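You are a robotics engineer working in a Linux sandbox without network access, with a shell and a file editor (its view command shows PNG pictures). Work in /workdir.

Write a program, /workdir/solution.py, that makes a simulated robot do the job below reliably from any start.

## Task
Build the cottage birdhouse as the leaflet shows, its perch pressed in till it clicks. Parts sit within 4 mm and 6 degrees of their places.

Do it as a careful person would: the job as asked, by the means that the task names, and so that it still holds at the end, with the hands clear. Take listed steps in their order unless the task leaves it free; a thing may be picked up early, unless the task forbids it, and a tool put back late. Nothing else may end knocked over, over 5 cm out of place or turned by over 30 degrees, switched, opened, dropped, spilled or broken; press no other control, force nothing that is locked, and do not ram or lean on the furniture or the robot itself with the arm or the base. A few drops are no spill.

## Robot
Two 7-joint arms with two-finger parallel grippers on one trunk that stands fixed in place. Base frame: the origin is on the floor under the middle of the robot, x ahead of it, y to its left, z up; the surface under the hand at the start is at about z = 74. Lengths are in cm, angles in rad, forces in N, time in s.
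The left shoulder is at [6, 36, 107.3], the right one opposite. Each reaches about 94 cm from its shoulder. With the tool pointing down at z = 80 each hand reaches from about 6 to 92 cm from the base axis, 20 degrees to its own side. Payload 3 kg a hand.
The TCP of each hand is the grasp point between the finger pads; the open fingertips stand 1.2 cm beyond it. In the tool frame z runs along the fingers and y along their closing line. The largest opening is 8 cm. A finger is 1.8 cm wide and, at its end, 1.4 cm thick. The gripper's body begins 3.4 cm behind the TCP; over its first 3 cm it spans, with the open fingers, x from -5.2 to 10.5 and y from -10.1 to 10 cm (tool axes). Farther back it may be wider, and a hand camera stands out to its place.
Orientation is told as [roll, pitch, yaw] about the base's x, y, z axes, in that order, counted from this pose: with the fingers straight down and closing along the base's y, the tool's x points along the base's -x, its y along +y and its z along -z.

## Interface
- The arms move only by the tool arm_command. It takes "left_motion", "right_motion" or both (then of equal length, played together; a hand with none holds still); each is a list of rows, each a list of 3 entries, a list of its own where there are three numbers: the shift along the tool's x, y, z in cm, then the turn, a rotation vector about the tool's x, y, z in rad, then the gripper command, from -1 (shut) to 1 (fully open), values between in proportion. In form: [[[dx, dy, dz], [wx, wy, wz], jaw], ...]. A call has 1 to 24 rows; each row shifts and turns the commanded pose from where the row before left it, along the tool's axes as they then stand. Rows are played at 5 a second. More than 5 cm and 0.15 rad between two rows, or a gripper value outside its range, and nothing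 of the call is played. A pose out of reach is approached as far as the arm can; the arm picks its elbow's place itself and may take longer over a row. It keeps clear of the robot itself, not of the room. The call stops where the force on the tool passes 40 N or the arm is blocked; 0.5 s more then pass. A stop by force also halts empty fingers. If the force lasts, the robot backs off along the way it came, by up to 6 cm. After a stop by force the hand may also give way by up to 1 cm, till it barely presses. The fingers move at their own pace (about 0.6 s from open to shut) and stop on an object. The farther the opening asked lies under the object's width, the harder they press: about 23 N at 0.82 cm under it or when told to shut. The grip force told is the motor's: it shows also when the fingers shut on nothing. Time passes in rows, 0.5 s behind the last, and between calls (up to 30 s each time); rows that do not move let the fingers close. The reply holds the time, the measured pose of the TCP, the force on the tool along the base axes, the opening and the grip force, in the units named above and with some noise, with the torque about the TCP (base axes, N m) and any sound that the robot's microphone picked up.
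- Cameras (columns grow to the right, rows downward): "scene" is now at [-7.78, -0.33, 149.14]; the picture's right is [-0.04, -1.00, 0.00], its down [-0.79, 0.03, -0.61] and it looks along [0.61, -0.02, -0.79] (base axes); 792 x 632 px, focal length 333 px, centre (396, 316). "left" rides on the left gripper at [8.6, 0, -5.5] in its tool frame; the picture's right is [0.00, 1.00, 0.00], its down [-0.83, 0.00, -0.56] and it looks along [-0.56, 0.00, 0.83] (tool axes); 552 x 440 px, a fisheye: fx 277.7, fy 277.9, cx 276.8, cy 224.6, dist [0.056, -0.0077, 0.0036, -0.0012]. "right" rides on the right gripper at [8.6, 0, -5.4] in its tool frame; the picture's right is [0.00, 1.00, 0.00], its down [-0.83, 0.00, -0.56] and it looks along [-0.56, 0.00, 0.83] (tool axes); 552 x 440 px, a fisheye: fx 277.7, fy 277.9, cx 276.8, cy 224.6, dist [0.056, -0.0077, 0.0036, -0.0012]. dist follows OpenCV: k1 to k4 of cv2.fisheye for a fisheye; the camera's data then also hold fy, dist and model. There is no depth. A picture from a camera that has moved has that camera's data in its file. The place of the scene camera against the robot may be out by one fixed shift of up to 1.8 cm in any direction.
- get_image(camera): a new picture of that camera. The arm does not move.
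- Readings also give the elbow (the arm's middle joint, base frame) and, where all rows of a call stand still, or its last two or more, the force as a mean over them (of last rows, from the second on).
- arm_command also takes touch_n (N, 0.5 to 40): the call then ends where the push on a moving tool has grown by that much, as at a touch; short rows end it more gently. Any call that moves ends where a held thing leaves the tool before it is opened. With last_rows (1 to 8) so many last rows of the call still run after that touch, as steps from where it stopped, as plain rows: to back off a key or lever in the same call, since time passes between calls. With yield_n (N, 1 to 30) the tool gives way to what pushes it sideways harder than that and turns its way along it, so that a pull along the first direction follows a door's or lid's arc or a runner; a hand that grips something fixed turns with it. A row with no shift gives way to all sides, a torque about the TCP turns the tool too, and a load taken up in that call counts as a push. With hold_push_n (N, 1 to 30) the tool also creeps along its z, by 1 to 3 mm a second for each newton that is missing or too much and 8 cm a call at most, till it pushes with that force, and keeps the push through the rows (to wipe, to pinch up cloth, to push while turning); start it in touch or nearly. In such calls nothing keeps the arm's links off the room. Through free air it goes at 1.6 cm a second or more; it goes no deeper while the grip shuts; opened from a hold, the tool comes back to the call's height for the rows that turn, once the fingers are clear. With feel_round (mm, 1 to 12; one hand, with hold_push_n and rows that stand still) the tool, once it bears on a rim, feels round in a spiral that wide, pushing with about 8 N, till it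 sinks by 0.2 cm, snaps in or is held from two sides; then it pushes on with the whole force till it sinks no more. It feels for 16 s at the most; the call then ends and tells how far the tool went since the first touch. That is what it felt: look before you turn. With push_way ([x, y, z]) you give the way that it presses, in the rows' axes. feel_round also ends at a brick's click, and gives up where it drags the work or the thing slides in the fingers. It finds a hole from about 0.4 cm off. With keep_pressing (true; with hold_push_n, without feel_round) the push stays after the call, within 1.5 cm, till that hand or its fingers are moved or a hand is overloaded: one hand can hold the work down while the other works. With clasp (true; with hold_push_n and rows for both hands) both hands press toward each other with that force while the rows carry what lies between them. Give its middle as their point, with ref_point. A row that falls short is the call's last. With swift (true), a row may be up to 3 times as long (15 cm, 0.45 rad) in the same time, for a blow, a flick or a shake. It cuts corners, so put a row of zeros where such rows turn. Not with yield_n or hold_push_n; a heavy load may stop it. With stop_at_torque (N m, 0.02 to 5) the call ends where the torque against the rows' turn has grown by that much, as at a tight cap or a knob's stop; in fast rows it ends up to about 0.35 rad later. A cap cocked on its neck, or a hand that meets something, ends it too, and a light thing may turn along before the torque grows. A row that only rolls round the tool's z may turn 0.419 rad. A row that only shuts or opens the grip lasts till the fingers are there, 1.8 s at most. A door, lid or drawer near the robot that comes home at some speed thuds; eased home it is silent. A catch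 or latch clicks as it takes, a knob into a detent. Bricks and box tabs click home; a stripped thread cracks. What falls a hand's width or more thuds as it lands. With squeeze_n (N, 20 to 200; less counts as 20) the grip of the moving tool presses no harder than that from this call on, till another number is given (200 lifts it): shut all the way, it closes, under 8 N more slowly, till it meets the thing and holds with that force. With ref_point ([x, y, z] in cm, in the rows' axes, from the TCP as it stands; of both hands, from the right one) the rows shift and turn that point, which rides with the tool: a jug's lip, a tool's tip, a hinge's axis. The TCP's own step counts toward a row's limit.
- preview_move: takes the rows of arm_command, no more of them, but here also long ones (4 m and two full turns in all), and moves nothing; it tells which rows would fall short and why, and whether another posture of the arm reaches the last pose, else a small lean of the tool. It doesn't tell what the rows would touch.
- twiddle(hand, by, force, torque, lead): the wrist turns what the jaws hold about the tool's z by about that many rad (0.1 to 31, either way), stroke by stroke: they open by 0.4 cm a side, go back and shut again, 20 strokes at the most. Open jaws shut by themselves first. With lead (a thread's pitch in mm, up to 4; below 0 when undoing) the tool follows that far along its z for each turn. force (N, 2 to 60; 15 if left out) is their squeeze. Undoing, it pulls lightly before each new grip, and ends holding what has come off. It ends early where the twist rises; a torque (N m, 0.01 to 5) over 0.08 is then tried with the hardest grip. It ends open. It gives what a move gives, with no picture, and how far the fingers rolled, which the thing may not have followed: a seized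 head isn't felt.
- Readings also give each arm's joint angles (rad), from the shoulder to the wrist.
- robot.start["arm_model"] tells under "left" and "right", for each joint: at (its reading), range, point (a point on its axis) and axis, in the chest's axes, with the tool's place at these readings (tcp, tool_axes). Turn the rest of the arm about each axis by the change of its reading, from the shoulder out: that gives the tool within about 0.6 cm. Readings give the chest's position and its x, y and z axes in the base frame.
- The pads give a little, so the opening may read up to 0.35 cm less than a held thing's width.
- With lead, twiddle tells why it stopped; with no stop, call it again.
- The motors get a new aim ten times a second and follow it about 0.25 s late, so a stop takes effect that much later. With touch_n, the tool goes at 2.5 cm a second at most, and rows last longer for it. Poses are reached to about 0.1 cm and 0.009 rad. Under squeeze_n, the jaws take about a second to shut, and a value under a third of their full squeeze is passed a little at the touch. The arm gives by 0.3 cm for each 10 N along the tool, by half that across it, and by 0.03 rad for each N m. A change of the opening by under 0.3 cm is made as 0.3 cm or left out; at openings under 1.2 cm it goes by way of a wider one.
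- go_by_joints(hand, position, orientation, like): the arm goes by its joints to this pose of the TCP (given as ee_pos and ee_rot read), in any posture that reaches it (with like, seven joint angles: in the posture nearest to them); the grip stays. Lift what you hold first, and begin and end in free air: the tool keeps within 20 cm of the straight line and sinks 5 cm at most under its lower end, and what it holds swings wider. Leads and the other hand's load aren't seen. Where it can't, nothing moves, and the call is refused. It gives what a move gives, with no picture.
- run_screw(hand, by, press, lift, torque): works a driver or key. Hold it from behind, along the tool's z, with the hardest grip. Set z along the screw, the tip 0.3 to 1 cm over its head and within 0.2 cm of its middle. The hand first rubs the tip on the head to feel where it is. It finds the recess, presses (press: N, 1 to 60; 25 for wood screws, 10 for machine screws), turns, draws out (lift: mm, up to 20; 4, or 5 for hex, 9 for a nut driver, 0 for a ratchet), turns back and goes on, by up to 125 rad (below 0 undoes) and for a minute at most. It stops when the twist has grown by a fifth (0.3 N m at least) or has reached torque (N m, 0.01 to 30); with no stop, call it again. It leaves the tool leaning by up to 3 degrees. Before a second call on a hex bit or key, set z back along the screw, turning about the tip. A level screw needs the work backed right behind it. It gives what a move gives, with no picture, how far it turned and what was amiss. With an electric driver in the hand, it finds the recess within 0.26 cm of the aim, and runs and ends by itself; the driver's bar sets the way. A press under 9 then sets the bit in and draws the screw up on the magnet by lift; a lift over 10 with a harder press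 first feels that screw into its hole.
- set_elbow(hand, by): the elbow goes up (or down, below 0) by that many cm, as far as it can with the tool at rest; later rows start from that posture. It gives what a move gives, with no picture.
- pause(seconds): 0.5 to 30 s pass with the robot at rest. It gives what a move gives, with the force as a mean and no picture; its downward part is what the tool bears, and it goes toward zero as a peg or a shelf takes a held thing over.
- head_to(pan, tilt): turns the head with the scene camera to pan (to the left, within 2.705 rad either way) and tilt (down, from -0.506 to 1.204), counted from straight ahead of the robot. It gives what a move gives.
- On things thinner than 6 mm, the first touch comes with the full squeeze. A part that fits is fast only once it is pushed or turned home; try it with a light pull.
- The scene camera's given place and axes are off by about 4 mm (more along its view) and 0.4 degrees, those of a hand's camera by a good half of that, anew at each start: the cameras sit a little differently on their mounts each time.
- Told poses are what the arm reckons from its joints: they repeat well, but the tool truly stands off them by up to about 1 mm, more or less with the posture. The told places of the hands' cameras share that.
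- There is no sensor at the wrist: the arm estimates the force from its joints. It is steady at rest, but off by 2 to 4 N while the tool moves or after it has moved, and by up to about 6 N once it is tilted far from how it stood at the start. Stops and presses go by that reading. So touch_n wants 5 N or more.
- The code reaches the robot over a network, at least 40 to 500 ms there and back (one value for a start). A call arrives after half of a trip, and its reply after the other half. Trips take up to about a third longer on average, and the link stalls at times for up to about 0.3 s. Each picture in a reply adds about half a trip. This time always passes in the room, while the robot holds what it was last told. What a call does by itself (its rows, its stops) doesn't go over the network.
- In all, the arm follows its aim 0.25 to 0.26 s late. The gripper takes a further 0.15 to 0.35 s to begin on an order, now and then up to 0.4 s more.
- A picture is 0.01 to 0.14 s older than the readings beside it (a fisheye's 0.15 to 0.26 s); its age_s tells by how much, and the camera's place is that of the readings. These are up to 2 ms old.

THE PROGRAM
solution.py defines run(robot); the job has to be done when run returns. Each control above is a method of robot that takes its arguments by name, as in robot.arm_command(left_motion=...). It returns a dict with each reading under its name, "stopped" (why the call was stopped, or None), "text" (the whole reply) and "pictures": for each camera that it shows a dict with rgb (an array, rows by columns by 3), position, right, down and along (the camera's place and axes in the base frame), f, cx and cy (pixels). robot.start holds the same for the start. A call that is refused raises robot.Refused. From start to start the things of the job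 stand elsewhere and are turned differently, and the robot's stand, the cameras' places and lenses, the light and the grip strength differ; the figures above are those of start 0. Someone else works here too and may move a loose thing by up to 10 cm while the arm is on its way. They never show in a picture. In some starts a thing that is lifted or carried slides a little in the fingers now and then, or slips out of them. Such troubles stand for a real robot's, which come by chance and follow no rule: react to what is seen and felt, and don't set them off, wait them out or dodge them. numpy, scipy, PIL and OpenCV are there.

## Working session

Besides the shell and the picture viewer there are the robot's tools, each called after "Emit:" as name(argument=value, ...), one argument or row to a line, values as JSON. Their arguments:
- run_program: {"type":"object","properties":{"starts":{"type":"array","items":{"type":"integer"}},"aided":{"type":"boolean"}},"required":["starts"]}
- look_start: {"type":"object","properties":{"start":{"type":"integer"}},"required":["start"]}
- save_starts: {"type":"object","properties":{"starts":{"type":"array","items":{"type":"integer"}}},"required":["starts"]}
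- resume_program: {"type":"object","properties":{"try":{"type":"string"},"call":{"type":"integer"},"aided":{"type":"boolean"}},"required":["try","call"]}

Start 0 reads:
clock: 0.0
left_ee_pos: [50.0, 33.39, 101.66]
left_ee_rot: [0.0, 0.0, 0.0]
left_force: [0.0, 0.0, 0.0]
left_wrist_torque: [0.0, 0.0, 0.0]
left_grip_width: 8.0
left_grip_force: 0.0
left_joint angles: [-0.01, -0.251, 0.068, 2.498, 0.021, 0.895, 0.042]
left_elbow: [6.09, 35.39, 139.99]
right_ee_pos: [57.86, -17.38, 108.78]
right_ee_rot: [0.0, 0.0, 0.0]
right_force: [0.0, 0.0, 0.0]
right_wrist_torque: [0.0, 0.0, 0.0]
right_grip_width: 8.0
right_grip_force: 0.0
right_joint angles: [0.276, -0.002, 0.07, 2.028, 0.0, 1.117, 0.346]
right_elbow: [13.7, -33.21, 138.9]
chest position: [-0.0, -0.01, 107.29]
chest axes: [[1.0, 0.0, 0.0], [0.0, 1.0, 0.0], [0.0, 0.0, 1.0]]
head pan, tilt: [-0.038, 0.918]
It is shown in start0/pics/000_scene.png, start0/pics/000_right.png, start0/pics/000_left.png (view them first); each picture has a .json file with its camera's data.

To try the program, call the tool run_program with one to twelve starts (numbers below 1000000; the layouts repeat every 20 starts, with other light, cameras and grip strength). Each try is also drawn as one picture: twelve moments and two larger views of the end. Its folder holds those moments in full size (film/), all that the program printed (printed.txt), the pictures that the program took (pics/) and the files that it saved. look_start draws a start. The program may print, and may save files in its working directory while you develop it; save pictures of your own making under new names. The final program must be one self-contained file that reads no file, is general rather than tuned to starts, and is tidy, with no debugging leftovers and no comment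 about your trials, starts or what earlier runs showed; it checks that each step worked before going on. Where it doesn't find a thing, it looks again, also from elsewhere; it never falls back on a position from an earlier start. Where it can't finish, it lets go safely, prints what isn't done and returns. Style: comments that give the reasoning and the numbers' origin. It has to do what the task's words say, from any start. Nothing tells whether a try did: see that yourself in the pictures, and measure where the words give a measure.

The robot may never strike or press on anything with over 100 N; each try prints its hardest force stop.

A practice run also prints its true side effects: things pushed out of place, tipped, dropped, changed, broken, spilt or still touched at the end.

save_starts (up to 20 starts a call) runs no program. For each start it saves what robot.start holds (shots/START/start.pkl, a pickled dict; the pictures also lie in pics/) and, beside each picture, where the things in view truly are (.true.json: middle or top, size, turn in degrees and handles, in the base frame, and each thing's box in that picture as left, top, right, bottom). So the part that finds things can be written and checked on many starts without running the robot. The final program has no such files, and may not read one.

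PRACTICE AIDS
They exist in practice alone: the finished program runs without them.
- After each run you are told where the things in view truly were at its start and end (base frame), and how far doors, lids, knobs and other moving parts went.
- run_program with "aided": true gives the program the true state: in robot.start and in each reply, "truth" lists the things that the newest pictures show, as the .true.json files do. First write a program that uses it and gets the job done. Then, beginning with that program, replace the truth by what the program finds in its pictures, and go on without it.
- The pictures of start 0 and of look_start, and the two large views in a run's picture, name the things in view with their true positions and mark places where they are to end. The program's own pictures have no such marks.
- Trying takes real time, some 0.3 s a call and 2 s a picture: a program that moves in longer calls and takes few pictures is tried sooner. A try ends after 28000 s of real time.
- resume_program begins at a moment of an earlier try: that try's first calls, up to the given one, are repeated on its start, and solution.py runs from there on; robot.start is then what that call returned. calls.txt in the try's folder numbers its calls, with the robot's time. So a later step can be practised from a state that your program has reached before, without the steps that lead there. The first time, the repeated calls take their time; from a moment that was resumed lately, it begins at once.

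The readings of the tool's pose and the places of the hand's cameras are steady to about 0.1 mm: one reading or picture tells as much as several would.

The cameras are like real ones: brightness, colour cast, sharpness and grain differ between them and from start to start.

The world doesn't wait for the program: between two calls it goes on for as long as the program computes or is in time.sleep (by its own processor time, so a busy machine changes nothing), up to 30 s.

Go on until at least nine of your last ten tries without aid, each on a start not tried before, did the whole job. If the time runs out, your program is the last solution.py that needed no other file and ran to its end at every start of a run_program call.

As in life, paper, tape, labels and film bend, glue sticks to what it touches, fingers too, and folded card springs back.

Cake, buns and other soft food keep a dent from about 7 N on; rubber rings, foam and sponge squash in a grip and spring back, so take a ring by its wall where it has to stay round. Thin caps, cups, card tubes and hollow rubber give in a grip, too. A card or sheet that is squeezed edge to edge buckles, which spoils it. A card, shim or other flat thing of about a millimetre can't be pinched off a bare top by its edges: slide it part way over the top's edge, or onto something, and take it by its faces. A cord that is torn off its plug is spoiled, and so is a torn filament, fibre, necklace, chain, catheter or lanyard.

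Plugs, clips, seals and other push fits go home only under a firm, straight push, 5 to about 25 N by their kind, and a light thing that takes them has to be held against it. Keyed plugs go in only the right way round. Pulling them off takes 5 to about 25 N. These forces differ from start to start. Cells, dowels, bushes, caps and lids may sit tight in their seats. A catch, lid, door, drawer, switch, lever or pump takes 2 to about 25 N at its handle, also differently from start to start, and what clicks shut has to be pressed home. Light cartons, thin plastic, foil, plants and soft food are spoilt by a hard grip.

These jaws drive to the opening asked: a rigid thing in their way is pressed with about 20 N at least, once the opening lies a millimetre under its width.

```bash
cd /workdir; ls -laR . | head -50; cat start0/pics/*.json; nproc; free -g; python3 -c "import cv2, scipy, numpy; print(cv2.__version__, scipy.__version__, numpy.__version__)"
```

```text
.:
total 16
drwxr-xr-x  4 agent agent 4096 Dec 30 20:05 .
drwxr-xr-x 22 root  root  4096 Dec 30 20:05 ..
drwxr-xr-x  2 agent agent 4096 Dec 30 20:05 pics
drwxr-xr-x  3 agent agent 4096 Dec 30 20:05 start0

./pics:
total 8
drwxr-xr-x 2 agent agent 4096 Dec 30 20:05 .
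drwxr-xr-x 4 agent agent 4096 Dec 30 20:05 ..

./start0:
total 12
drwxr-xr-x 3 agent agent 4096 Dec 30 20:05 .
drwxr-xr-x 4 agent agent 4096 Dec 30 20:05 ..
drwxr-xr-x 2 agent agent 4096 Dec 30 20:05 pics

./start0/pics:
total 1284
drwxr-xr-x 2 agent agent   4096 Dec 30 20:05 .
drwxr-xr-x 3 agent agent   4096 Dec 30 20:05 ..
-rw-r--r-- 1 agent agent    268 Jan  1  1970 000_left.json
-rw-r--r-- 1 agent agent 332867 Jan  1  1970 000_left.png
-rw-r--r-- 1 agent agent    270 Jan  1  1970 000_right.json
-rw-r--r-- 1 agent agent 319955 Jan  1  1970 000_right.png
-rw-r--r-- 1 agent agent    197 Jan  1  1970 000_scene.json
-rw-r--r-- 1 agent agent 631291 Jan  1  1970 000_scene.png
{"position": [41.43, 33.4, 107.12], "right": [0.0007, 1.0, 0.0006], "down": [0.8267, -0.0009, 0.5627], "along": [0.5627, 0.0001, -0.8267], "f": 277.7, "cx": 276.8, "cy": 224.6, "fy": 277.9, "dist": [0.056, -0.0077, 0.0036, -0.0012], "model": "fisheye", "age_s": 0.204}{"position": [49.18, -17.22, 114.23], "right": [0.0003, 1.0, 0.0004], "down": [0.8269, -0.0005, 0.5624], "along": [0.5624, 0.0001, -0.8269], "f": 277.7, "cx": 276.8, "cy": 224.6, "fy": 277.9, "dist": [0.056, -0.0077, 0.0036, -0.0012], "model": "fisheye", "age_s": 0.188}{"position": [-7.78, -0.33, 149.14], "right": [-0.0375, -0.9993, 0.0], "down": [-0.7936, 0.0298, -0.6077], "along": [0.6073, -0.0228, -0.7942], "f": 332.7, "cx": 396.0, "cy": 316.0, "age_s": 0.021}2
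               total        used        free      shared  buff/cache   available
Mem:               3           0           3           0           0           3
Swap:              0           0           0
4.12.0 1.16.1 2.3.5
```

View /workdir/start0/pics/000_scene.png

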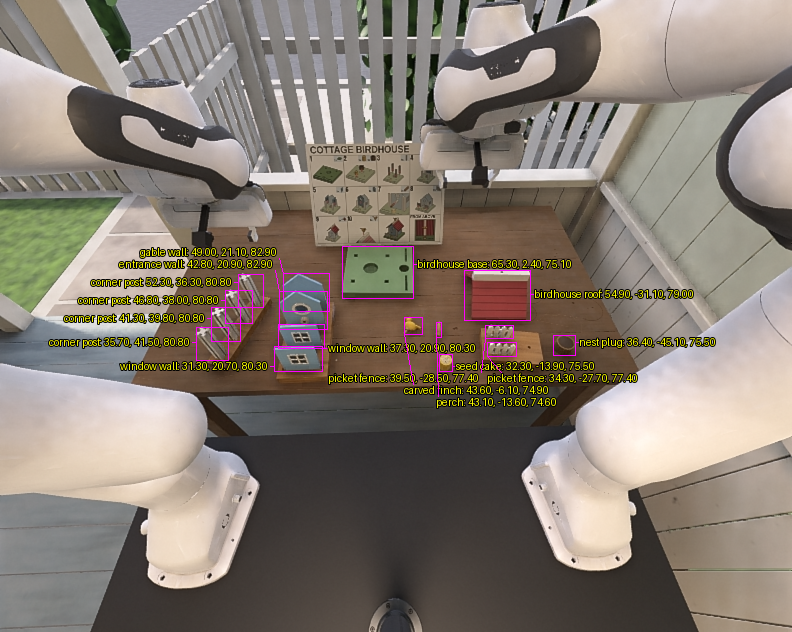

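View /workdir/start0/pics/000_right.png

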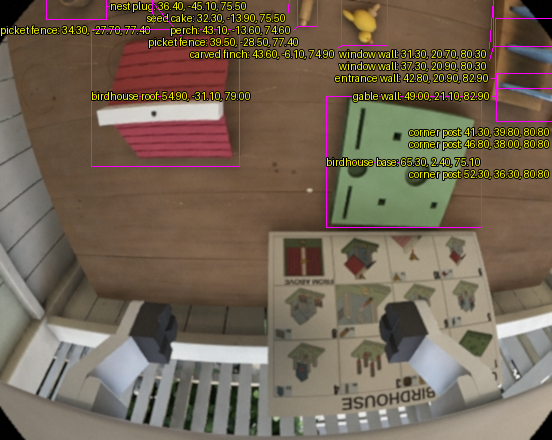

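View /workdir/start0/pics/000_left.png

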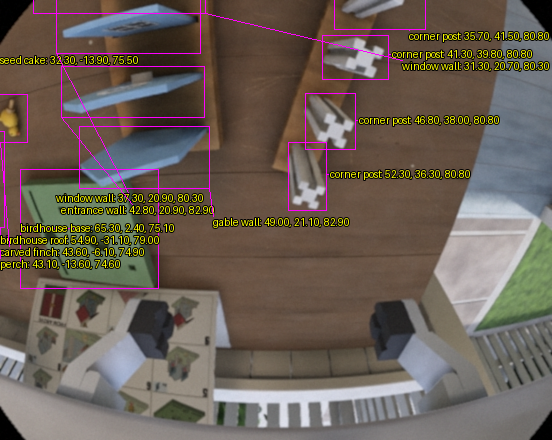

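Emit:
save_starts(
  starts=[0,1,2,3,4,5,6,7,8,9,10,11,12,13,14,15,16,17,18,19],
)

```text
shots/0: start.pkl, pics/000_scene.true.json, pics/000_right.true.json, pics/000_left.true.json
shots/1: start.pkl, pics/000_scene.true.json, pics/000_right.true.json, pics/000_left.true.json
shots/2: start.pkl, pics/000_scene.true.json, pics/000_right.true.json, pics/000_left.true.json
shots/3: start.pkl, pics/000_scene.true.json, pics/000_right.true.json, pics/000_left.true.json
shots/4: start.pkl, pics/000_scene.true.json, pics/000_right.true.json, pics/000_left.true.json
shots/5: start.pkl, pics/000_scene.true.json, pics/000_right.true.json, pics/000_left.true.json
shots/6: start.pkl, pics/000_scene.true.json, pics/000_right.true.json, pics/000_left.true.json
shots/7: start.pkl, pics/000_scene.true.json, pics/000_right.true.json, pics/000_left.true.json
shots/8: start.pkl, pics/000_scene.true.json, pics/000_right.true.json, pics/000_left.true.json
shots/9: start.pkl, pics/000_scene.true.json, pics/000_right.true.json, pics/000_left.true.json
shots/10: start.pkl, pics/000_scene.true.json, pics/000_right.true.json, pics/000_left.true.json
shots/11: start.pkl, pics/000_scene.true.json, pics/000_right.true.json, pics/000_left.true.json
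shots/12: start.pkl, pics/000_scene.true.json, pics/000_right.true.json, pics/000_left.true.json
shots/13: start.pkl, pics/000_scene.true.json, pics/000_right.true.json, pics/000_left.true.json
shots/14: start.pkl, pics/000_scene.true.json, pics/000_right.true.json, pics/000_left.true.json
shots/15: start.pkl, pics/000_scene.true.json, pics/000_right.true.json, pics/000_left.true.json
shots/16: start.pkl, pics/000_scene.true.json, pics/000_right.true.json, pics/000_left.true.json
shots/17: start.pkl, pics/000_scene.true.json, pics/000_right.true.json, pics/000_left.true.json
shots/18: start.pkl, pics/000_scene.true.json, pics/000_right.true.json, pics/000_left.true.json
shots/19: start.pkl, pics/000_scene.true.json, pics/000_right.true.json, pics/000_left.true.json
```

```bash
cd /workdir; ls -la shots/0 shots/0/pics; cat shots/0/pics/000_scene.true.json; echo; python3 -c "
import pickle
d=pickle.load(open('shots/0/start.pkl','rb'))
for k,v in d.items():
    if k=='pictures':
        for c,p in v.items():
            print(c,{a:(b.shape if hasattr(b,'shape') and a=='rgb' else b) for a,b in p.items()})
    else: print(k,repr(v))
"
```

```text
shots/0:
total 2908
drwxr-xr-x  3 agent agent    4096 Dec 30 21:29 .
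drwxr-xr-x 22 agent agent    4096 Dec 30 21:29 ..
drwxr-xr-x  2 agent agent    4096 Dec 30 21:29 pics
-rw-r--r--  1 agent agent 2963788 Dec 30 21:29 start.pkl

shots/0/pics:
total 1268
drwxr-xr-x 2 agent agent   4096 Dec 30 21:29 .
drwxr-xr-x 3 agent agent   4096 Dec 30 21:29 ..
-rw-r--r-- 1 agent agent    268 Jan  1  1970 000_left.json
-rw-r--r-- 1 agent agent 322147 Jan  1  1970 000_left.png
-rw-r--r-- 1 agent agent   2538 Jan  1  1970 000_left.true.json
-rw-r--r-- 1 agent agent    270 Jan  1  1970 000_right.json
-rw-r--r-- 1 agent agent 304045 Jan  1  1970 000_right.png
-rw-r--r-- 1 agent agent   2600 Jan  1  1970 000_right.true.json
-rw-r--r-- 1 agent agent    197 Jan  1  1970 000_scene.json
-rw-r--r-- 1 agent agent 631244 Jan  1  1970 000_scene.png
-rw-r--r-- 1 agent agent   2646 Jan  1  1970 000_scene.true.json
{"time_s": 0.0, "things": [{"name": "birdhouse base", "centre": [65.3, 2.4, 75.1], "size": [20.0, 20.6, 2.2], "yaw": -2.0, "tilt": 0, "foot_top_z": [74.0, 76.2], "box": [342, 246, 413, 298]}, {"name": "nest plug", "centre": [36.4, -45.1, 75.5], "size": [4.4, 4.4, 3.0], "yaw": 44.0, "tilt": 0, "foot_top_z": [74.0, 77.0], "box": [553, 335, 575, 355]}, {"name": "seed cake", "centre": [32.3, -13.9, 75.5], "size": [3.0, 3.0, 3.0], "yaw": -149.0, "tilt": 0, "foot_top_z": [74.0, 77.0], "box": [439, 354, 452, 371]}, {"name": "corner post", "centre": [35.7, 41.5, 80.8], "size": [2.2, 2.2, 11.8], "yaw": -107.0, "tilt": 0, "foot_top_z": [74.9, 86.7], "box": [196, 327, 228, 360]}, {"name": "corner post", "centre": [41.3, 39.8, 80.8], "size": [2.2, 2.2, 11.8], "yaw": -107.0, "tilt": 0, "foot_top_z": [74.9, 86.7], "box": [211, 307, 240, 341]}, {"name": "corner post", "centre": [46.8, 38.0, 80.8], "size": [2.2, 2.2, 11.8], "yaw": -107.0, "tilt": 0, "foot_top_z": [74.9, 86.7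], "box": [225, 290, 252, 323]}, {"name": "corner post", "centre": [52.3, 36.3, 80.8], "size": [2.2, 2.2, 11.8], "yaw": -107.0, "tilt": 0, "foot_top_z": [74.9, 86.7], "box": [238, 274, 263, 307]}, {"name": "window wall", "centre": [31.3, 20.7, 80.3], "size": [8.7, 11.0, 0.6], "yaw": -89.0, "tilt": 90, "foot_top_z": [74.8, 85.8], "box": [274, 346, 322, 371]}, {"name": "window wall", "centre": [37.3, 20.9, 80.3], "size": [8.7, 11.0, 0.6], "yaw": -89.0, "tilt": 90, "foot_top_z": [74.8, 85.8], "box": [278, 324, 324, 348]}, {"name": "entrance wall", "centre": [42.8, 20.9, 82.9], "size": [9.7, 16.2, 1.5], "yaw": -89.0, "tilt": 90, "foot_top_z": [74.8, 91.0], "box": [279, 291, 327, 329]}, {"name": "gable wall", "centre": [49.0, 21.1, 82.9], "size": [9.7, 16.2, 0.6], "yaw": -89.0, "tilt": 92, "foot_top_z": [74.8, 91.0], "box": [283, 273, 329, 311]}, {"name": "picket fence", "centre": [34.3, -27.7, 77.4], "size": [6.0, 0.6, 5.7], "yaw": -98.0, "tilt": 0, "foot_top_z": [74.6, 80.3], "box": [487, 342, 516, 356]}, {"name": "picket fence", "centre": [39.5, -28.5, 77.4], "size": [6.0, 0.6, 5.7], "yaw": -98.0, "tilt": 0, "foot_top_z": [74.6, 80.3], "box": [485, 325, 513, 338]}, {"name": "birdhouse roof", "centre": [54.9, -31.1, 79.0], "size": [17.6, 15.0, 10.0], "yaw": 178.0, "tilt": 0, "foot_top_z": [74.0, 84.0], "box": [464, 270, 530, 320]}, {"name": "carved finch", "centre": [43.6, -6.1, 74.9], "size": [4.8, 1.8, 5.4], "yaw": 55.0, "tilt": 90, "foot_top_z": [74.0, 75.8], "box": [404, 317, 422, 334]}, {"name": "perch", "centre": [43.1, -13.6, 74.6], "size": [1.3, 1.3, 4.6], "yaw": -100.0, "tilt": 90, "foot_top_z": [74.0, 75.3], "box": [436, 322, 441, 337]}]}
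stopped None
text 'clock: 0.0\nleft_ee_pos: [50.0, 33.39, 101.66]\nleft_ee_rot: [0.0, 0.0, 0.0]\nleft_force: [0.0, 0.0, 0.0]\nleft_wrist_torque: [0.0, 0.0, 0.0]\nleft_grip_width: 8.0\nleft_grip_force: 0.0\nleft_joint angles: [-0.01, -0.251, 0.068, 2.498, 0.021, 0.895, 0.042]\nleft_elbow: [6.09, 35.39, 139.99]\nright_ee_pos: [57.86, -17.38, 108.78]\nright_ee_rot: [0.0, 0.0, 0.0]\nright_force: [0.0, 0.0, 0.0]\nright_wrist_torque: [0.0, 0.0, 0.0]\nright_grip_width: 8.0\nright_grip_force: 0.0\nright_joint angles: [0.276, -0.002, 0.07, 2.028, 0.0, 1.117, 0.346]\nright_elbow: [13.7, -33.21, 138.9]\nchest position: [-0.0, -0.01, 107.29]\nchest axes: [[1.0, 0.0, 0.0], [0.0, 1.0, 0.0], [0.0, 0.0, 1.0]]\nhead pan, tilt: [-0.038, 0.918]'
clock 0.0
left_ee_pos [50.0, 33.39, 101.66]
left_ee_rot [0.0, 0.0, 0.0]
left_force [0.0, 0.0, 0.0]
left_wrist_torque [0.0, 0.0, 0.0]
left_grip_width 8.0
left_grip_force 0.0
left_joint angles [-0.01, -0.251, 0.068, 2.498, 0.021, 0.895, 0.042]
left_elbow [6.09, 35.39, 139.99]
right_ee_pos [57.86, -17.38, 108.78]
right_ee_rot [0.0, 0.0, 0.0]
right_force [0.0, 0.0, 0.0]
right_wrist_torque [0.0, 0.0, 0.0]
right_grip_width 8.0
right_grip_force 0.0
right_joint angles [0.276, -0.002, 0.07, 2.028, 0.0, 1.117, 0.346]
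right_elbow [13.7, -33.21, 138.9]
chest position [-0.0, -0.01, 107.29]
chest axes [[1.0, 0.0, 0.0], [0.0, 1.0, 0.0], [0.0, 0.0, 1.0]]
head pan, tilt [-0.038, 0.918]
scene {'position': array([ -7.78,  -0.33, 149.14]), 'right': array([-0.0375, -0.9993,  0.    ]), 'down': array([-0.7936,  0.0298, -0.6077]), 'along': array([ 0.6073, -0.0228, -0.7942]), 'f': 332.7, 'cx': 396.0, 'cy': 316.0, 'age_s': 0.021, 'rgb': (632, 792, 3)}
right {'position': array([ 49.18, -17.22, 114.23]), 'right': array([3.e-04, 1.e+00, 4.e-04]), 'down': array([ 8.269e-01, -5.000e-04,  5.624e-01]), 'along': array([ 5.624e-01,  1.000e-04, -8.269e-01]), 'f': 277.7, 'cx': 276.8, 'cy': 224.6, 'fy': 277.9, 'dist': array([ 0.056 , -0.0077,  0.0036, -0.0012]), 'model': 'fisheye', 'age_s': 0.188, 'rgb': (440, 552, 3)}
left {'position': array([ 41.43,  33.4 , 107.12]), 'right': array([7.e-04, 1.e+00, 6.e-04]), 'down': array([ 0.8267, -0.0009,  0.5627]), 'along': array([ 5.627e-01,  1.000e-04, -8.267e-01]), 'f': 277.7, 'cx': 276.8, 'cy': 224.6, 'fy': 277.9, 'dist': array([ 0.056 , -0.0077,  0.0036, -0.0012]), 'model': 'fisheye', 'age_s': 0.204, 'rgb': (440, 552, 3)}
arm_model {'left': {'at': [-0.01047, -0.25098, 0.06859, 2.49739, 0.02164, 0.89448, 0.04189], 'range': [[-2.86234, 2.86234], [-1.72788, 1.72788], [-2.86234, 2.86234], [0.10472, 3.03687], [-2.86234, 2.86234], [-0.57596, 3.12414], [-3.64774, 2.07694]], 'point': [[6.0, 36.0, 0.0], [6.0, 36.0, 0.0], [-1.85, 35.92, 30.61], [6.13, 35.44, 32.65], [41.21, 33.77, 15.06], [41.21, 33.77, 15.06], [50.0, 33.39, 4.36]], 'axis': [[0.0, 0.0, -1.0], [-0.0104, 0.9999, 0.0], [0.2483, 0.0026, -0.9687], [0.0561, 0.9983, 0.017], [-0.7793, 0.0331, 0.6257], [0.0425, 0.9991, 0.0001], [-0.0002, -0.0001, 1.0]], 'slides': [False, False, False, False, False, False, False], 'tcp':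 [50.0, 33.39, -5.64], 'tool_axes': [[-1.0, 0.0007, -0.0002], [0.0007, 1.0, 0.0001], [0.0002, 0.0001, -1.0]]}, 'right': {'at': [0.27506, -0.00262, 0.06999, 2.02755, 0.00017, 1.11684, 0.34523], 'range': [[-2.86234, 2.86234], [-1.72788, 1.72788], [-2.86234, 2.86234], [0.10472, 3.03687], [-2.86234, 2.86234], [-0.57596, 3.12414], [-3.64774, 2.07694]], 'point': [[6.0, -36.0, 0.0], [6.0, -36.0, 0.0], [5.92, -36.02, 31.6], [13.68, -33.23, 31.62], [49.57, -20.34, 22.19], [49.57, -20.34, 22.19], [57.85, -17.37, 11.49]], 'axis': [[0.0, 0.0, 1.0], [-0.2715, 0.9624, 0.0], [-0.0025, -0.0007, 1.0], [-0.3381, 0.9411, -0.0002], [0.8457, 0.3038, -0.4387], [-0.3381, 0.9411, -0.0001], [-0.0002, -0.0001, -1.0]], 'slides': [False, False, False, False, False, False, False], 'tcp': [57.85, -17.37, 1.49], 'tool_axes': [[-1.0, 0.0003, 0.0002], [0.0003, 1.0, -0.0001], [-0.0002, -0.0001, -1.0]]}}
```

```bash
cd /workdir; mkdir -p dev view; cat > dev/summ.py <<'E'
import json,pickle,sys
for s in range(20):
    d=pickle.load(open(f'shots/{s}/start.pkl','rb'))
    t=json.load(open(f'shots/{s}/pics/000_scene.true.json'))['things']
    print('---',s,d['left_ee_pos'],d['right_ee_pos'],d['head pan, tilt'],d['chest position'],d['pictures']['scene']['f'])
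    for x in t:
        print('   ',x['name'],x['centre'],x['size'],x['yaw'],x['tilt'],x['foot_top_z'], {k:v for k,v in x.items() if k not in('name','centre','size','yaw','tilt','foot_top_z','box')} or '')
E
python3 dev/summ.py | head -120; python3 - <<'E'
import cv2,numpy as np
ims=[cv2.imread(f'/workdir/shots/{s}/pics/000_scene.png')[110:430,90:700] for s in range(20)]
for k in range(2):
    rows=[np.hstack(ims[k*10+i*2:k*10+i*2+2]) for i in range(5)]
    cv2.imwrite(f'/workdir/view/all{k}.png',np.vstack(rows))
E
```

```text
--- 0 [50.0, 33.39, 101.66] [57.86, -17.38, 108.78] [-0.038, 0.918] [-0.0, -0.01, 107.29] 332.7
    birdhouse base [65.3, 2.4, 75.1] [20.0, 20.6, 2.2] -2.0 0 [74.0, 76.2] 
    nest plug [36.4, -45.1, 75.5] [4.4, 4.4, 3.0] 44.0 0 [74.0, 77.0] 
    seed cake [32.3, -13.9, 75.5] [3.0, 3.0, 3.0] -149.0 0 [74.0, 77.0] 
    corner post [35.7, 41.5, 80.8] [2.2, 2.2, 11.8] -107.0 0 [74.9, 86.7] 
    corner post [41.3, 39.8, 80.8] [2.2, 2.2, 11.8] -107.0 0 [74.9, 86.7] 
    corner post [46.8, 38.0, 80.8] [2.2, 2.2, 11.8] -107.0 0 [74.9, 86.7] 
    corner post [52.3, 36.3, 80.8] [2.2, 2.2, 11.8] -107.0 0 [74.9, 86.7] 
    window wall [31.3, 20.7, 80.3] [8.7, 11.0, 0.6] -89.0 90 [74.8, 85.8] 
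    window wall [37.3, 20.9, 80.3] [8.7, 11.0, 0.6] -89.0 90 [74.8, 85.8] 
    entrance wall [42.8, 20.9, 82.9] [9.7, 16.2, 1.5] -89.0 90 [74.8, 91.0] 
    gable wall [49.0, 21.1, 82.9] [9.7, 16.2, 0.6] -89.0 92 [74.8, 91.0] 
    picket fence [34.3, -27.7, 77.4] [6.0, 0.6, 5.7] -98.0 0 [74.6, 80.3] 
    picket fence [39.5, -28.5, 77.4] [6.0, 0.6, 5.7] -98.0 0 [74.6, 80.3] 
    birdhouse roof [54.9, -31.1, 79.0] [17.6, 15.0, 10.0] 178.0 0 [74.0, 84.0] 
    carved finch [43.6, -6.1, 74.9] [4.8, 1.8, 5.4] 55.0 90 [74.0, 75.8] 
    perch [43.1, -13.6, 74.6] [1.3, 1.3, 4.6] -100.0 90 [74.0, 75.3] 
--- 1 [63.17, 19.53, 99.11] [57.72, -32.43, 102.21] [-0.213, 0.93] [0.01, 0.01, 107.3] 338.9
    birdhouse base [52.7, -8.3, 75.1] [20.0, 20.6, 2.2] 43.0 0 [74.0, 76.2] 
    nest plug [33.9, -56.3, 75.5] [4.4, 4.4, 3.0] 89.0 0 [74.0, 77.0] 
    seed cake [40.3, -62.3, 75.5] [3.0, 3.0, 3.0] -120.0 0 [74.0, 77.0] 
    corner post [38.4, 30.0, 80.8] [2.2, 2.2, 11.8] -99.0 0 [74.9, 86.7] 
    corner post [44.2, 29.1, 80.8] [2.2, 2.2, 11.8] -99.0 0 [74.9, 86.7] 
    corner post [49.9, 28.1, 80.8] [2.2, 2.2, 11.8] -99.0 0 [74.9, 86.7] 
    corner post [55.6, 27.1, 80.8] [2.2, 2.2, 11.8] -99.0 0 [74.9, 86.7] 
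    window wall [37.1, 14.8, 80.3] [8.7, 11.0, 0.6] -88.0 90 [74.8, 85.8] 
    window wall [43.1, 15.0, 80.3] [8.7, 11.0, 0.6] -88.0 90 [74.8, 85.8] 
    entrance wall [48.6, 15.2, 82.9] [9.7, 16.2, 1.5] -88.0 90 [74.8, 91.0] 
    gable wall [54.8, 15.4, 82.9] [9.7, 16.2, 0.6] -88.0 92 [74.8, 91.0] 
    picket fence [39.3, -39.0, 77.4] [6.0, 0.6, 5.7] -107.0 0 [74.6, 80.3] 
    picket fence [44.3, -40.6, 77.4] [6.0, 0.6, 5.7] -107.0 0 [74.6, 80.3] 
    birdhouse roof [61.2, -35.9, 79.0] [17.6, 15.0, 10.0] -34.0 0 [74.0, 84.0] 
    carved finch [30.8, -8.8, 74.9] [4.8, 1.8, 5.4] 115.0 90 [74.0, 75.8] 
    perch [33.5, -19.7, 74.6] [1.3, 1.3, 4.6] -87.0 90 [74.0, 75.3] 
--- 2 [49.5, 31.73, 105.98] [61.88, -12.68, 98.73] [-0.126, 0.923] [-0.01, -0.01, 107.29] 400.6
    birdhouse base [51.2, -5.5, 75.1] [20.0, 20.6, 2.2] 86.0 0 [74.0, 76.2] 
    nest plug [44.4, -58.4, 75.5] [4.4, 4.4, 3.0] -88.0 0 [74.0, 77.0] 
    seed cake [51.8, -24.3, 75.5] [3.0, 3.0, 3.0] 169.0 0 [74.0, 77.0] 
    corner post [47.0, 32.8, 80.8] [2.2, 2.2, 11.8] -69.0 0 [74.9, 86.7] 
    corner post [52.4, 34.9, 80.8] [2.2, 2.2, 11.8] -69.0 0 [74.9, 86.7] 
    corner post [57.8, 36.9, 80.8] [2.2, 2.2, 11.8] -69.0 0 [74.9, 86.7] 
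    corner post [63.2, 39.0, 80.8] [2.2, 2.2, 11.8] -69.0 0 [74.9, 86.7] 
    window wall [27.2, 18.2, 80.3] [8.7, 11.0, 0.6] -98.0 90 [74.8, 85.8] 
    window wall [33.1, 17.3, 80.3] [8.7, 11.0, 0.6] -98.0 90 [74.8, 85.8] 
    entrance wall [38.6, 16.5, 82.9] [9.7, 16.2, 1.5] -98.0 90 [74.8, 91.0] 
    gable wall [44.7, 15.6, 82.9] [9.7, 16.2, 0.6] -98.0 92 [74.8, 91.0] 
    picket fence [30.0, -36.6, 77.4] [6.0, 0.6, 5.7] -55.0 0 [74.6, 80.3] 
    picket fence [34.3, -33.6, 77.4] [6.0, 0.6, 5.7] -55.0 0 [74.6, 80.3] 
    birdhouse roof [59.3, -37.7, 79.0] [17.6, 15.0, 10.0] -171.0 0 [74.0, 84.0] 
    carved finch [36.6, -52.6, 74.9] [4.8, 1.8, 5.4] 40.0 90 [74.0, 75.8] 
    perch [28.7, -9.5, 74.6] [1.3, 1.3, 4.6] -71.0 90 [74.0, 75.3] 
--- 3 [57.51, 27.49, 99.75] [62.19, -25.8, 108.55] [-0.07, 0.853] [-0.0, 0.01, 107.29] 320.9
    birdhouse base [61.3, -14.0, 75.1] [20.0, 20.6, 2.2] 91.0 0 [74.0, 76.2] 
    nest plug [52.1, -34.3, 75.5] [4.4, 4.4, 3.0] -153.0 0 [74.0, 77.0] 
    seed cake [54.2, -54.2, 75.5] [3.0, 3.0, 3.0] 38.0 0 [74.0, 77.0] 
    corner post [46.3, 34.1, 80.8] [2.2, 2.2, 11.8] -107.0 0 [74.9, 86.7] 
    corner post [51.9, 32.4, 80.8] [2.2, 2.2, 11.8] -107.0 0 [74.9, 86.7] 
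    corner post [57.4, 30.7, 80.8] [2.2, 2.2, 11.8] -107.0 0 [74.9, 86.7] 
    corner post [63.0, 29.0, 80.8] [2.2, 2.2, 11.8] -107.0 0 [74.9, 86.7] 
    window wall [46.9, 15.5, 80.3] [8.7, 11.0, 0.6] -104.0 90 [74.8, 85.8] 
    window wall [52.8, 14.0, 80.3] [8.7, 11.0, 0.6] -104.0 90 [74.8, 85.8] 
    entrance wall [58.1, 12.7, 82.9] [9.7, 16.2, 1.5] -104.0 90 [74.8, 91.0] 
    gable wall [64.1, 11.2, 82.9] [9.7, 16.2, 0.6] -104.0 92 [74.8, 91.0] 
    picket fence [38.0, -33.7, 77.4] [6.0, 0.6, 5.7] -89.0 0 [74.6, 80.3] 
    picket fence [43.2, -33.7, 77.4] [6.0, 0.6, 5.7] -89.0 0 [74.6, 80.3] 
    birdhouse roof [69.2, -41.6, 79.0] [17.6, 15.0, 10.0] -162.0 0 [74.0, 84.0] 
    carved finch [43.9, -3.1, 74.9] [4.8, 1.8, 5.4] -100.0 90 [74.0, 75.8] 
    perch [39.7, -13.0, 74.6] [1.3, 1.3, 4.6] -79.0 90 [74.0, 75.3] 
--- 4 [44.87, 29.38, 103.21] [63.91, -17.08, 101.19] [0.07, 0.878] [0.01, -0.01, 107.3] 319.9
    birdhouse base [65.0, -4.3, 75.1] [20.0, 20.6, 2.2] -33.0 0 [74.0, 76.2] 
    nest plug [46.6, -39.9, 75.5] [4.4, 4.4, 3.0] -77.0 0 [74.0, 77.0] 
    seed cake [40.0, -34.8, 75.5] [3.0, 3.0, 3.0] 83.0 0 [74.0, 77.0] 
    corner post [50.4, 47.5, 80.8] [2.2, 2.2, 11.8] -113.0 0 [74.9, 86.7] 
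    corner post [55.7, 45.3, 80.8] [2.2, 2.2, 11.8] -113.0 0 [74.9, 86.7] 
    corner post [61.1, 43.0, 80.8] [2.2, 2.2, 11.8] -113.0 0 [74.9, 86.7] 
    corner post [66.4, 40.8, 80.8] [2.2, 2.2, 11.8] -113.0 0 [74.9, 86.7] 
    window wall [42.3, 25.5, 80.3] [8.7, 11.0, 0.6] -84.0 90 [74.8, 85.8] 
    window wall [48.2, 26.1, 80.3] [8.7, 11.0, 0.6] -84.0 90 [74.8, 85.8] 
    entrance wall [53.8, 26.7, 82.9] [9.7, 16.2, 1.5] -84.0 90 [74.8, 91.0] 
    gable wall [59.9, 27.4, 82.9] [9.7, 16.2, 0.6] -84.0 92 [74.8, 91.0] 
    picket fence [37.9, -20.0, 77.4] [6.0, 0.6, 5.7] -81.0 0 [74.6, 80.3] 
    picket fence [43.0, -19.2, 77.4] [6.0, 0.6, 5.7] -81.0 0 [74.6, 80.3] 
    birdhouse roof [75.1, -33.3, 79.0] [17.6, 15.0, 10.0] -72.0 0 [74.0, 84.0] 
    carved finch [54.4, -27.3, 74.9] [4.8, 1.8, 5.4] 137.0 90 [74.0, 75.8] 
    perch [45.1, -5.1, 74.6] [1.3, 1.3, 4.6] -81.0 90 [74.0, 75.3] 
--- 5 [59.59, 28.59, 106.75] [54.15, -16.83, 107.46] [-0.084, 0.829] [-0.0, -0.0, 107.29] 404.6
    birdhouse base [65.0, -7.9, 75.1] [20.0, 20.6, 2.2] 76.0 0 [74.0, 76.2] 
    nest plug [56.3, -56.9, 75.5] [4.4, 4.4, 3.0] -176.0 0 [74.0, 77.0] 
    seed cake [74.4, -54.3, 75.5] [3.0, 3.0, 3.0] 148.0 0 [74.0, 77.0] 
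    corner post [43.0, 31.4, 80.8] [2.2, 2.2, 11.8] -72.0 0 [74.9, 86.7] 
    corner post [48.5, 33.2, 80.8] [2.2, 2.2, 11.8] -72.0 0 [74.9, 86.7] 
    corner post [54.0, 34.9, 80.8] [2.2, 2.2, 11.8] -72.0 0 [74.9, 86.7] 
    corner post [59.6, 36.7, 80.8] [2.2, 2.2, 11.8] -72.0 0 [74.9, 86.7] 
    window wall [54.5, 18.3, 80.3] [8.7, 11.0, 0.6] -88.0 90 [74.8, 85.8] 
    window wall [60.5, 18.5, 80.3] [8.7, 11.0, 0.6] -88.0 90 [74.8, 85.8] 
    entrance wall [66.0, 18.6, 82.9] [9.7, 16.2, 1.5] -88.0 90 [74.8, 91.0] 
    gable wall [72.2, 18.8, 82.9] [9.7, 16.2, 0.6] -88.0 92 [74.8, 91.0] 
    picket fence [48.5, -30.4, 77.4] [6.0, 0.6, 5.7] -105.0 0 [74.6, 80.3] 
    picket fence [53.5, -31.7, 77.4] [6.0, 0.6, 5.7] -105.0 0 [74.6, 80.3] 
    birdhouse roof [70.5, -35.2, 79.0] [17.6, 15.0, 10.0] 114.0 0 [74.0, 84.0] 
    carved finch [54.2, -49.9, 74.9] [4.8, 1.8, 5.4] 82.0 90 [74.0, 75.8] 
    perch [47.6, -17.7, 74.6] [1.3, 1.3, 4.6] -70.0 90 [74.0, 75.3] 
--- 6 [51.25, 37.78, 106.17] [66.75, -11.93, 104.58] [-0.023, 0.808] [-0.01, -0.01, 107.29] 369.0
    birdhouse base [57.9, 8.6, 75.1] [20.0, 20.6, 2.2] -93.0 0 [74.0, 76.2] 
    nest plug [53.3, -47.2, 75.5] [4.4, 4.4, 3.0] -28.0 0 [74.0, 77.0] 
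    seed cake [43.9, -45.5, 75.5] [3.0, 3.0, 3.0] -138.0 0 [74.0, 77.0] 
    corner post [50.7, 44.5, 80.8] [2.2, 2.2, 11.8] -83.0 0 [74.9, 86.7] 
    corner post [56.4, 45.3, 80.8] [2.2, 2.2, 11.8] -83.0 0 [74.9, 86.7] 
    corner post [62.2, 46.0, 80.8] [2.2, 2.2, 11.8] -83.0 0 [74.9, 86.7] 
    corner post [67.9, 46.7, 80.8] [2.2, 2.2, 11.8] -83.0 0 [74.9, 86.7] 
    window wall [56.8, 31.2, 80.3] [8.7, 11.0, 0.6] -89.0 90 [74.8, 85.8] 
    window wall [62.8, 31.4, 80.3] [8.7, 11.0, 0.6] -89.0 90 [74.8, 85.8] 
    entrance wall [68.4, 31.5, 82.9] [9.7, 16.2, 1.5] -89.0 90 [74.8, 91.0] 
    gable wall [74.6, 31.6, 82.9] [9.7, 16.2, 0.6] -89.0 92 [74.8, 91.0] 
    picket fence [44.0, -19.2, 77.4] [6.0, 0.6, 5.7] -91.0 0 [74.6, 80.3] 
    picket fence [49.2, -19.2, 77.4] [6.0, 0.6, 5.7] -91.0 0 [74.6, 80.3] 
    birdhouse roof [72.2, -17.8, 79.0] [17.6, 15.0, 10.0] -109.0 0 [74.0, 84.0] 
    carved finch [53.6, -28.5, 74.9] [4.8, 1.8, 5.4] 58.0 90 [74.0, 75.8] 
    perch [53.2, -5.2, 74.6] [1.3, 1.3, 4.6] -65.0 90 [74.0, 75.3] 
--- 7 [46.48, 30.29, 105.16] [40.57, -6.25, 107.07] [-0.047, 0.796] [-0.0, 0.0, 107.29] 295.1Traceback (most recent call last):
  File "/workdir/dev/summ.py", line 5, in <module>
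    print('---',s,d['left_ee_pos'],d['right_ee_pos'],d['head pan, tilt'],d['chest position'],d['pictures']['scene']['f'])
    ~~~~~^^^^^^^^^^^^^^^^^^^^^^^^^^^^^^^^^^^^^^^^^^^^^^^^^^^^^^^^^^^^^^^^^^^^^^^^^^^^^^^^^^^^^^^^^^^^^^^^^^^^^^^^^^^^^^^^
BrokenPipeError: [Errno 32] Broken pipe
```

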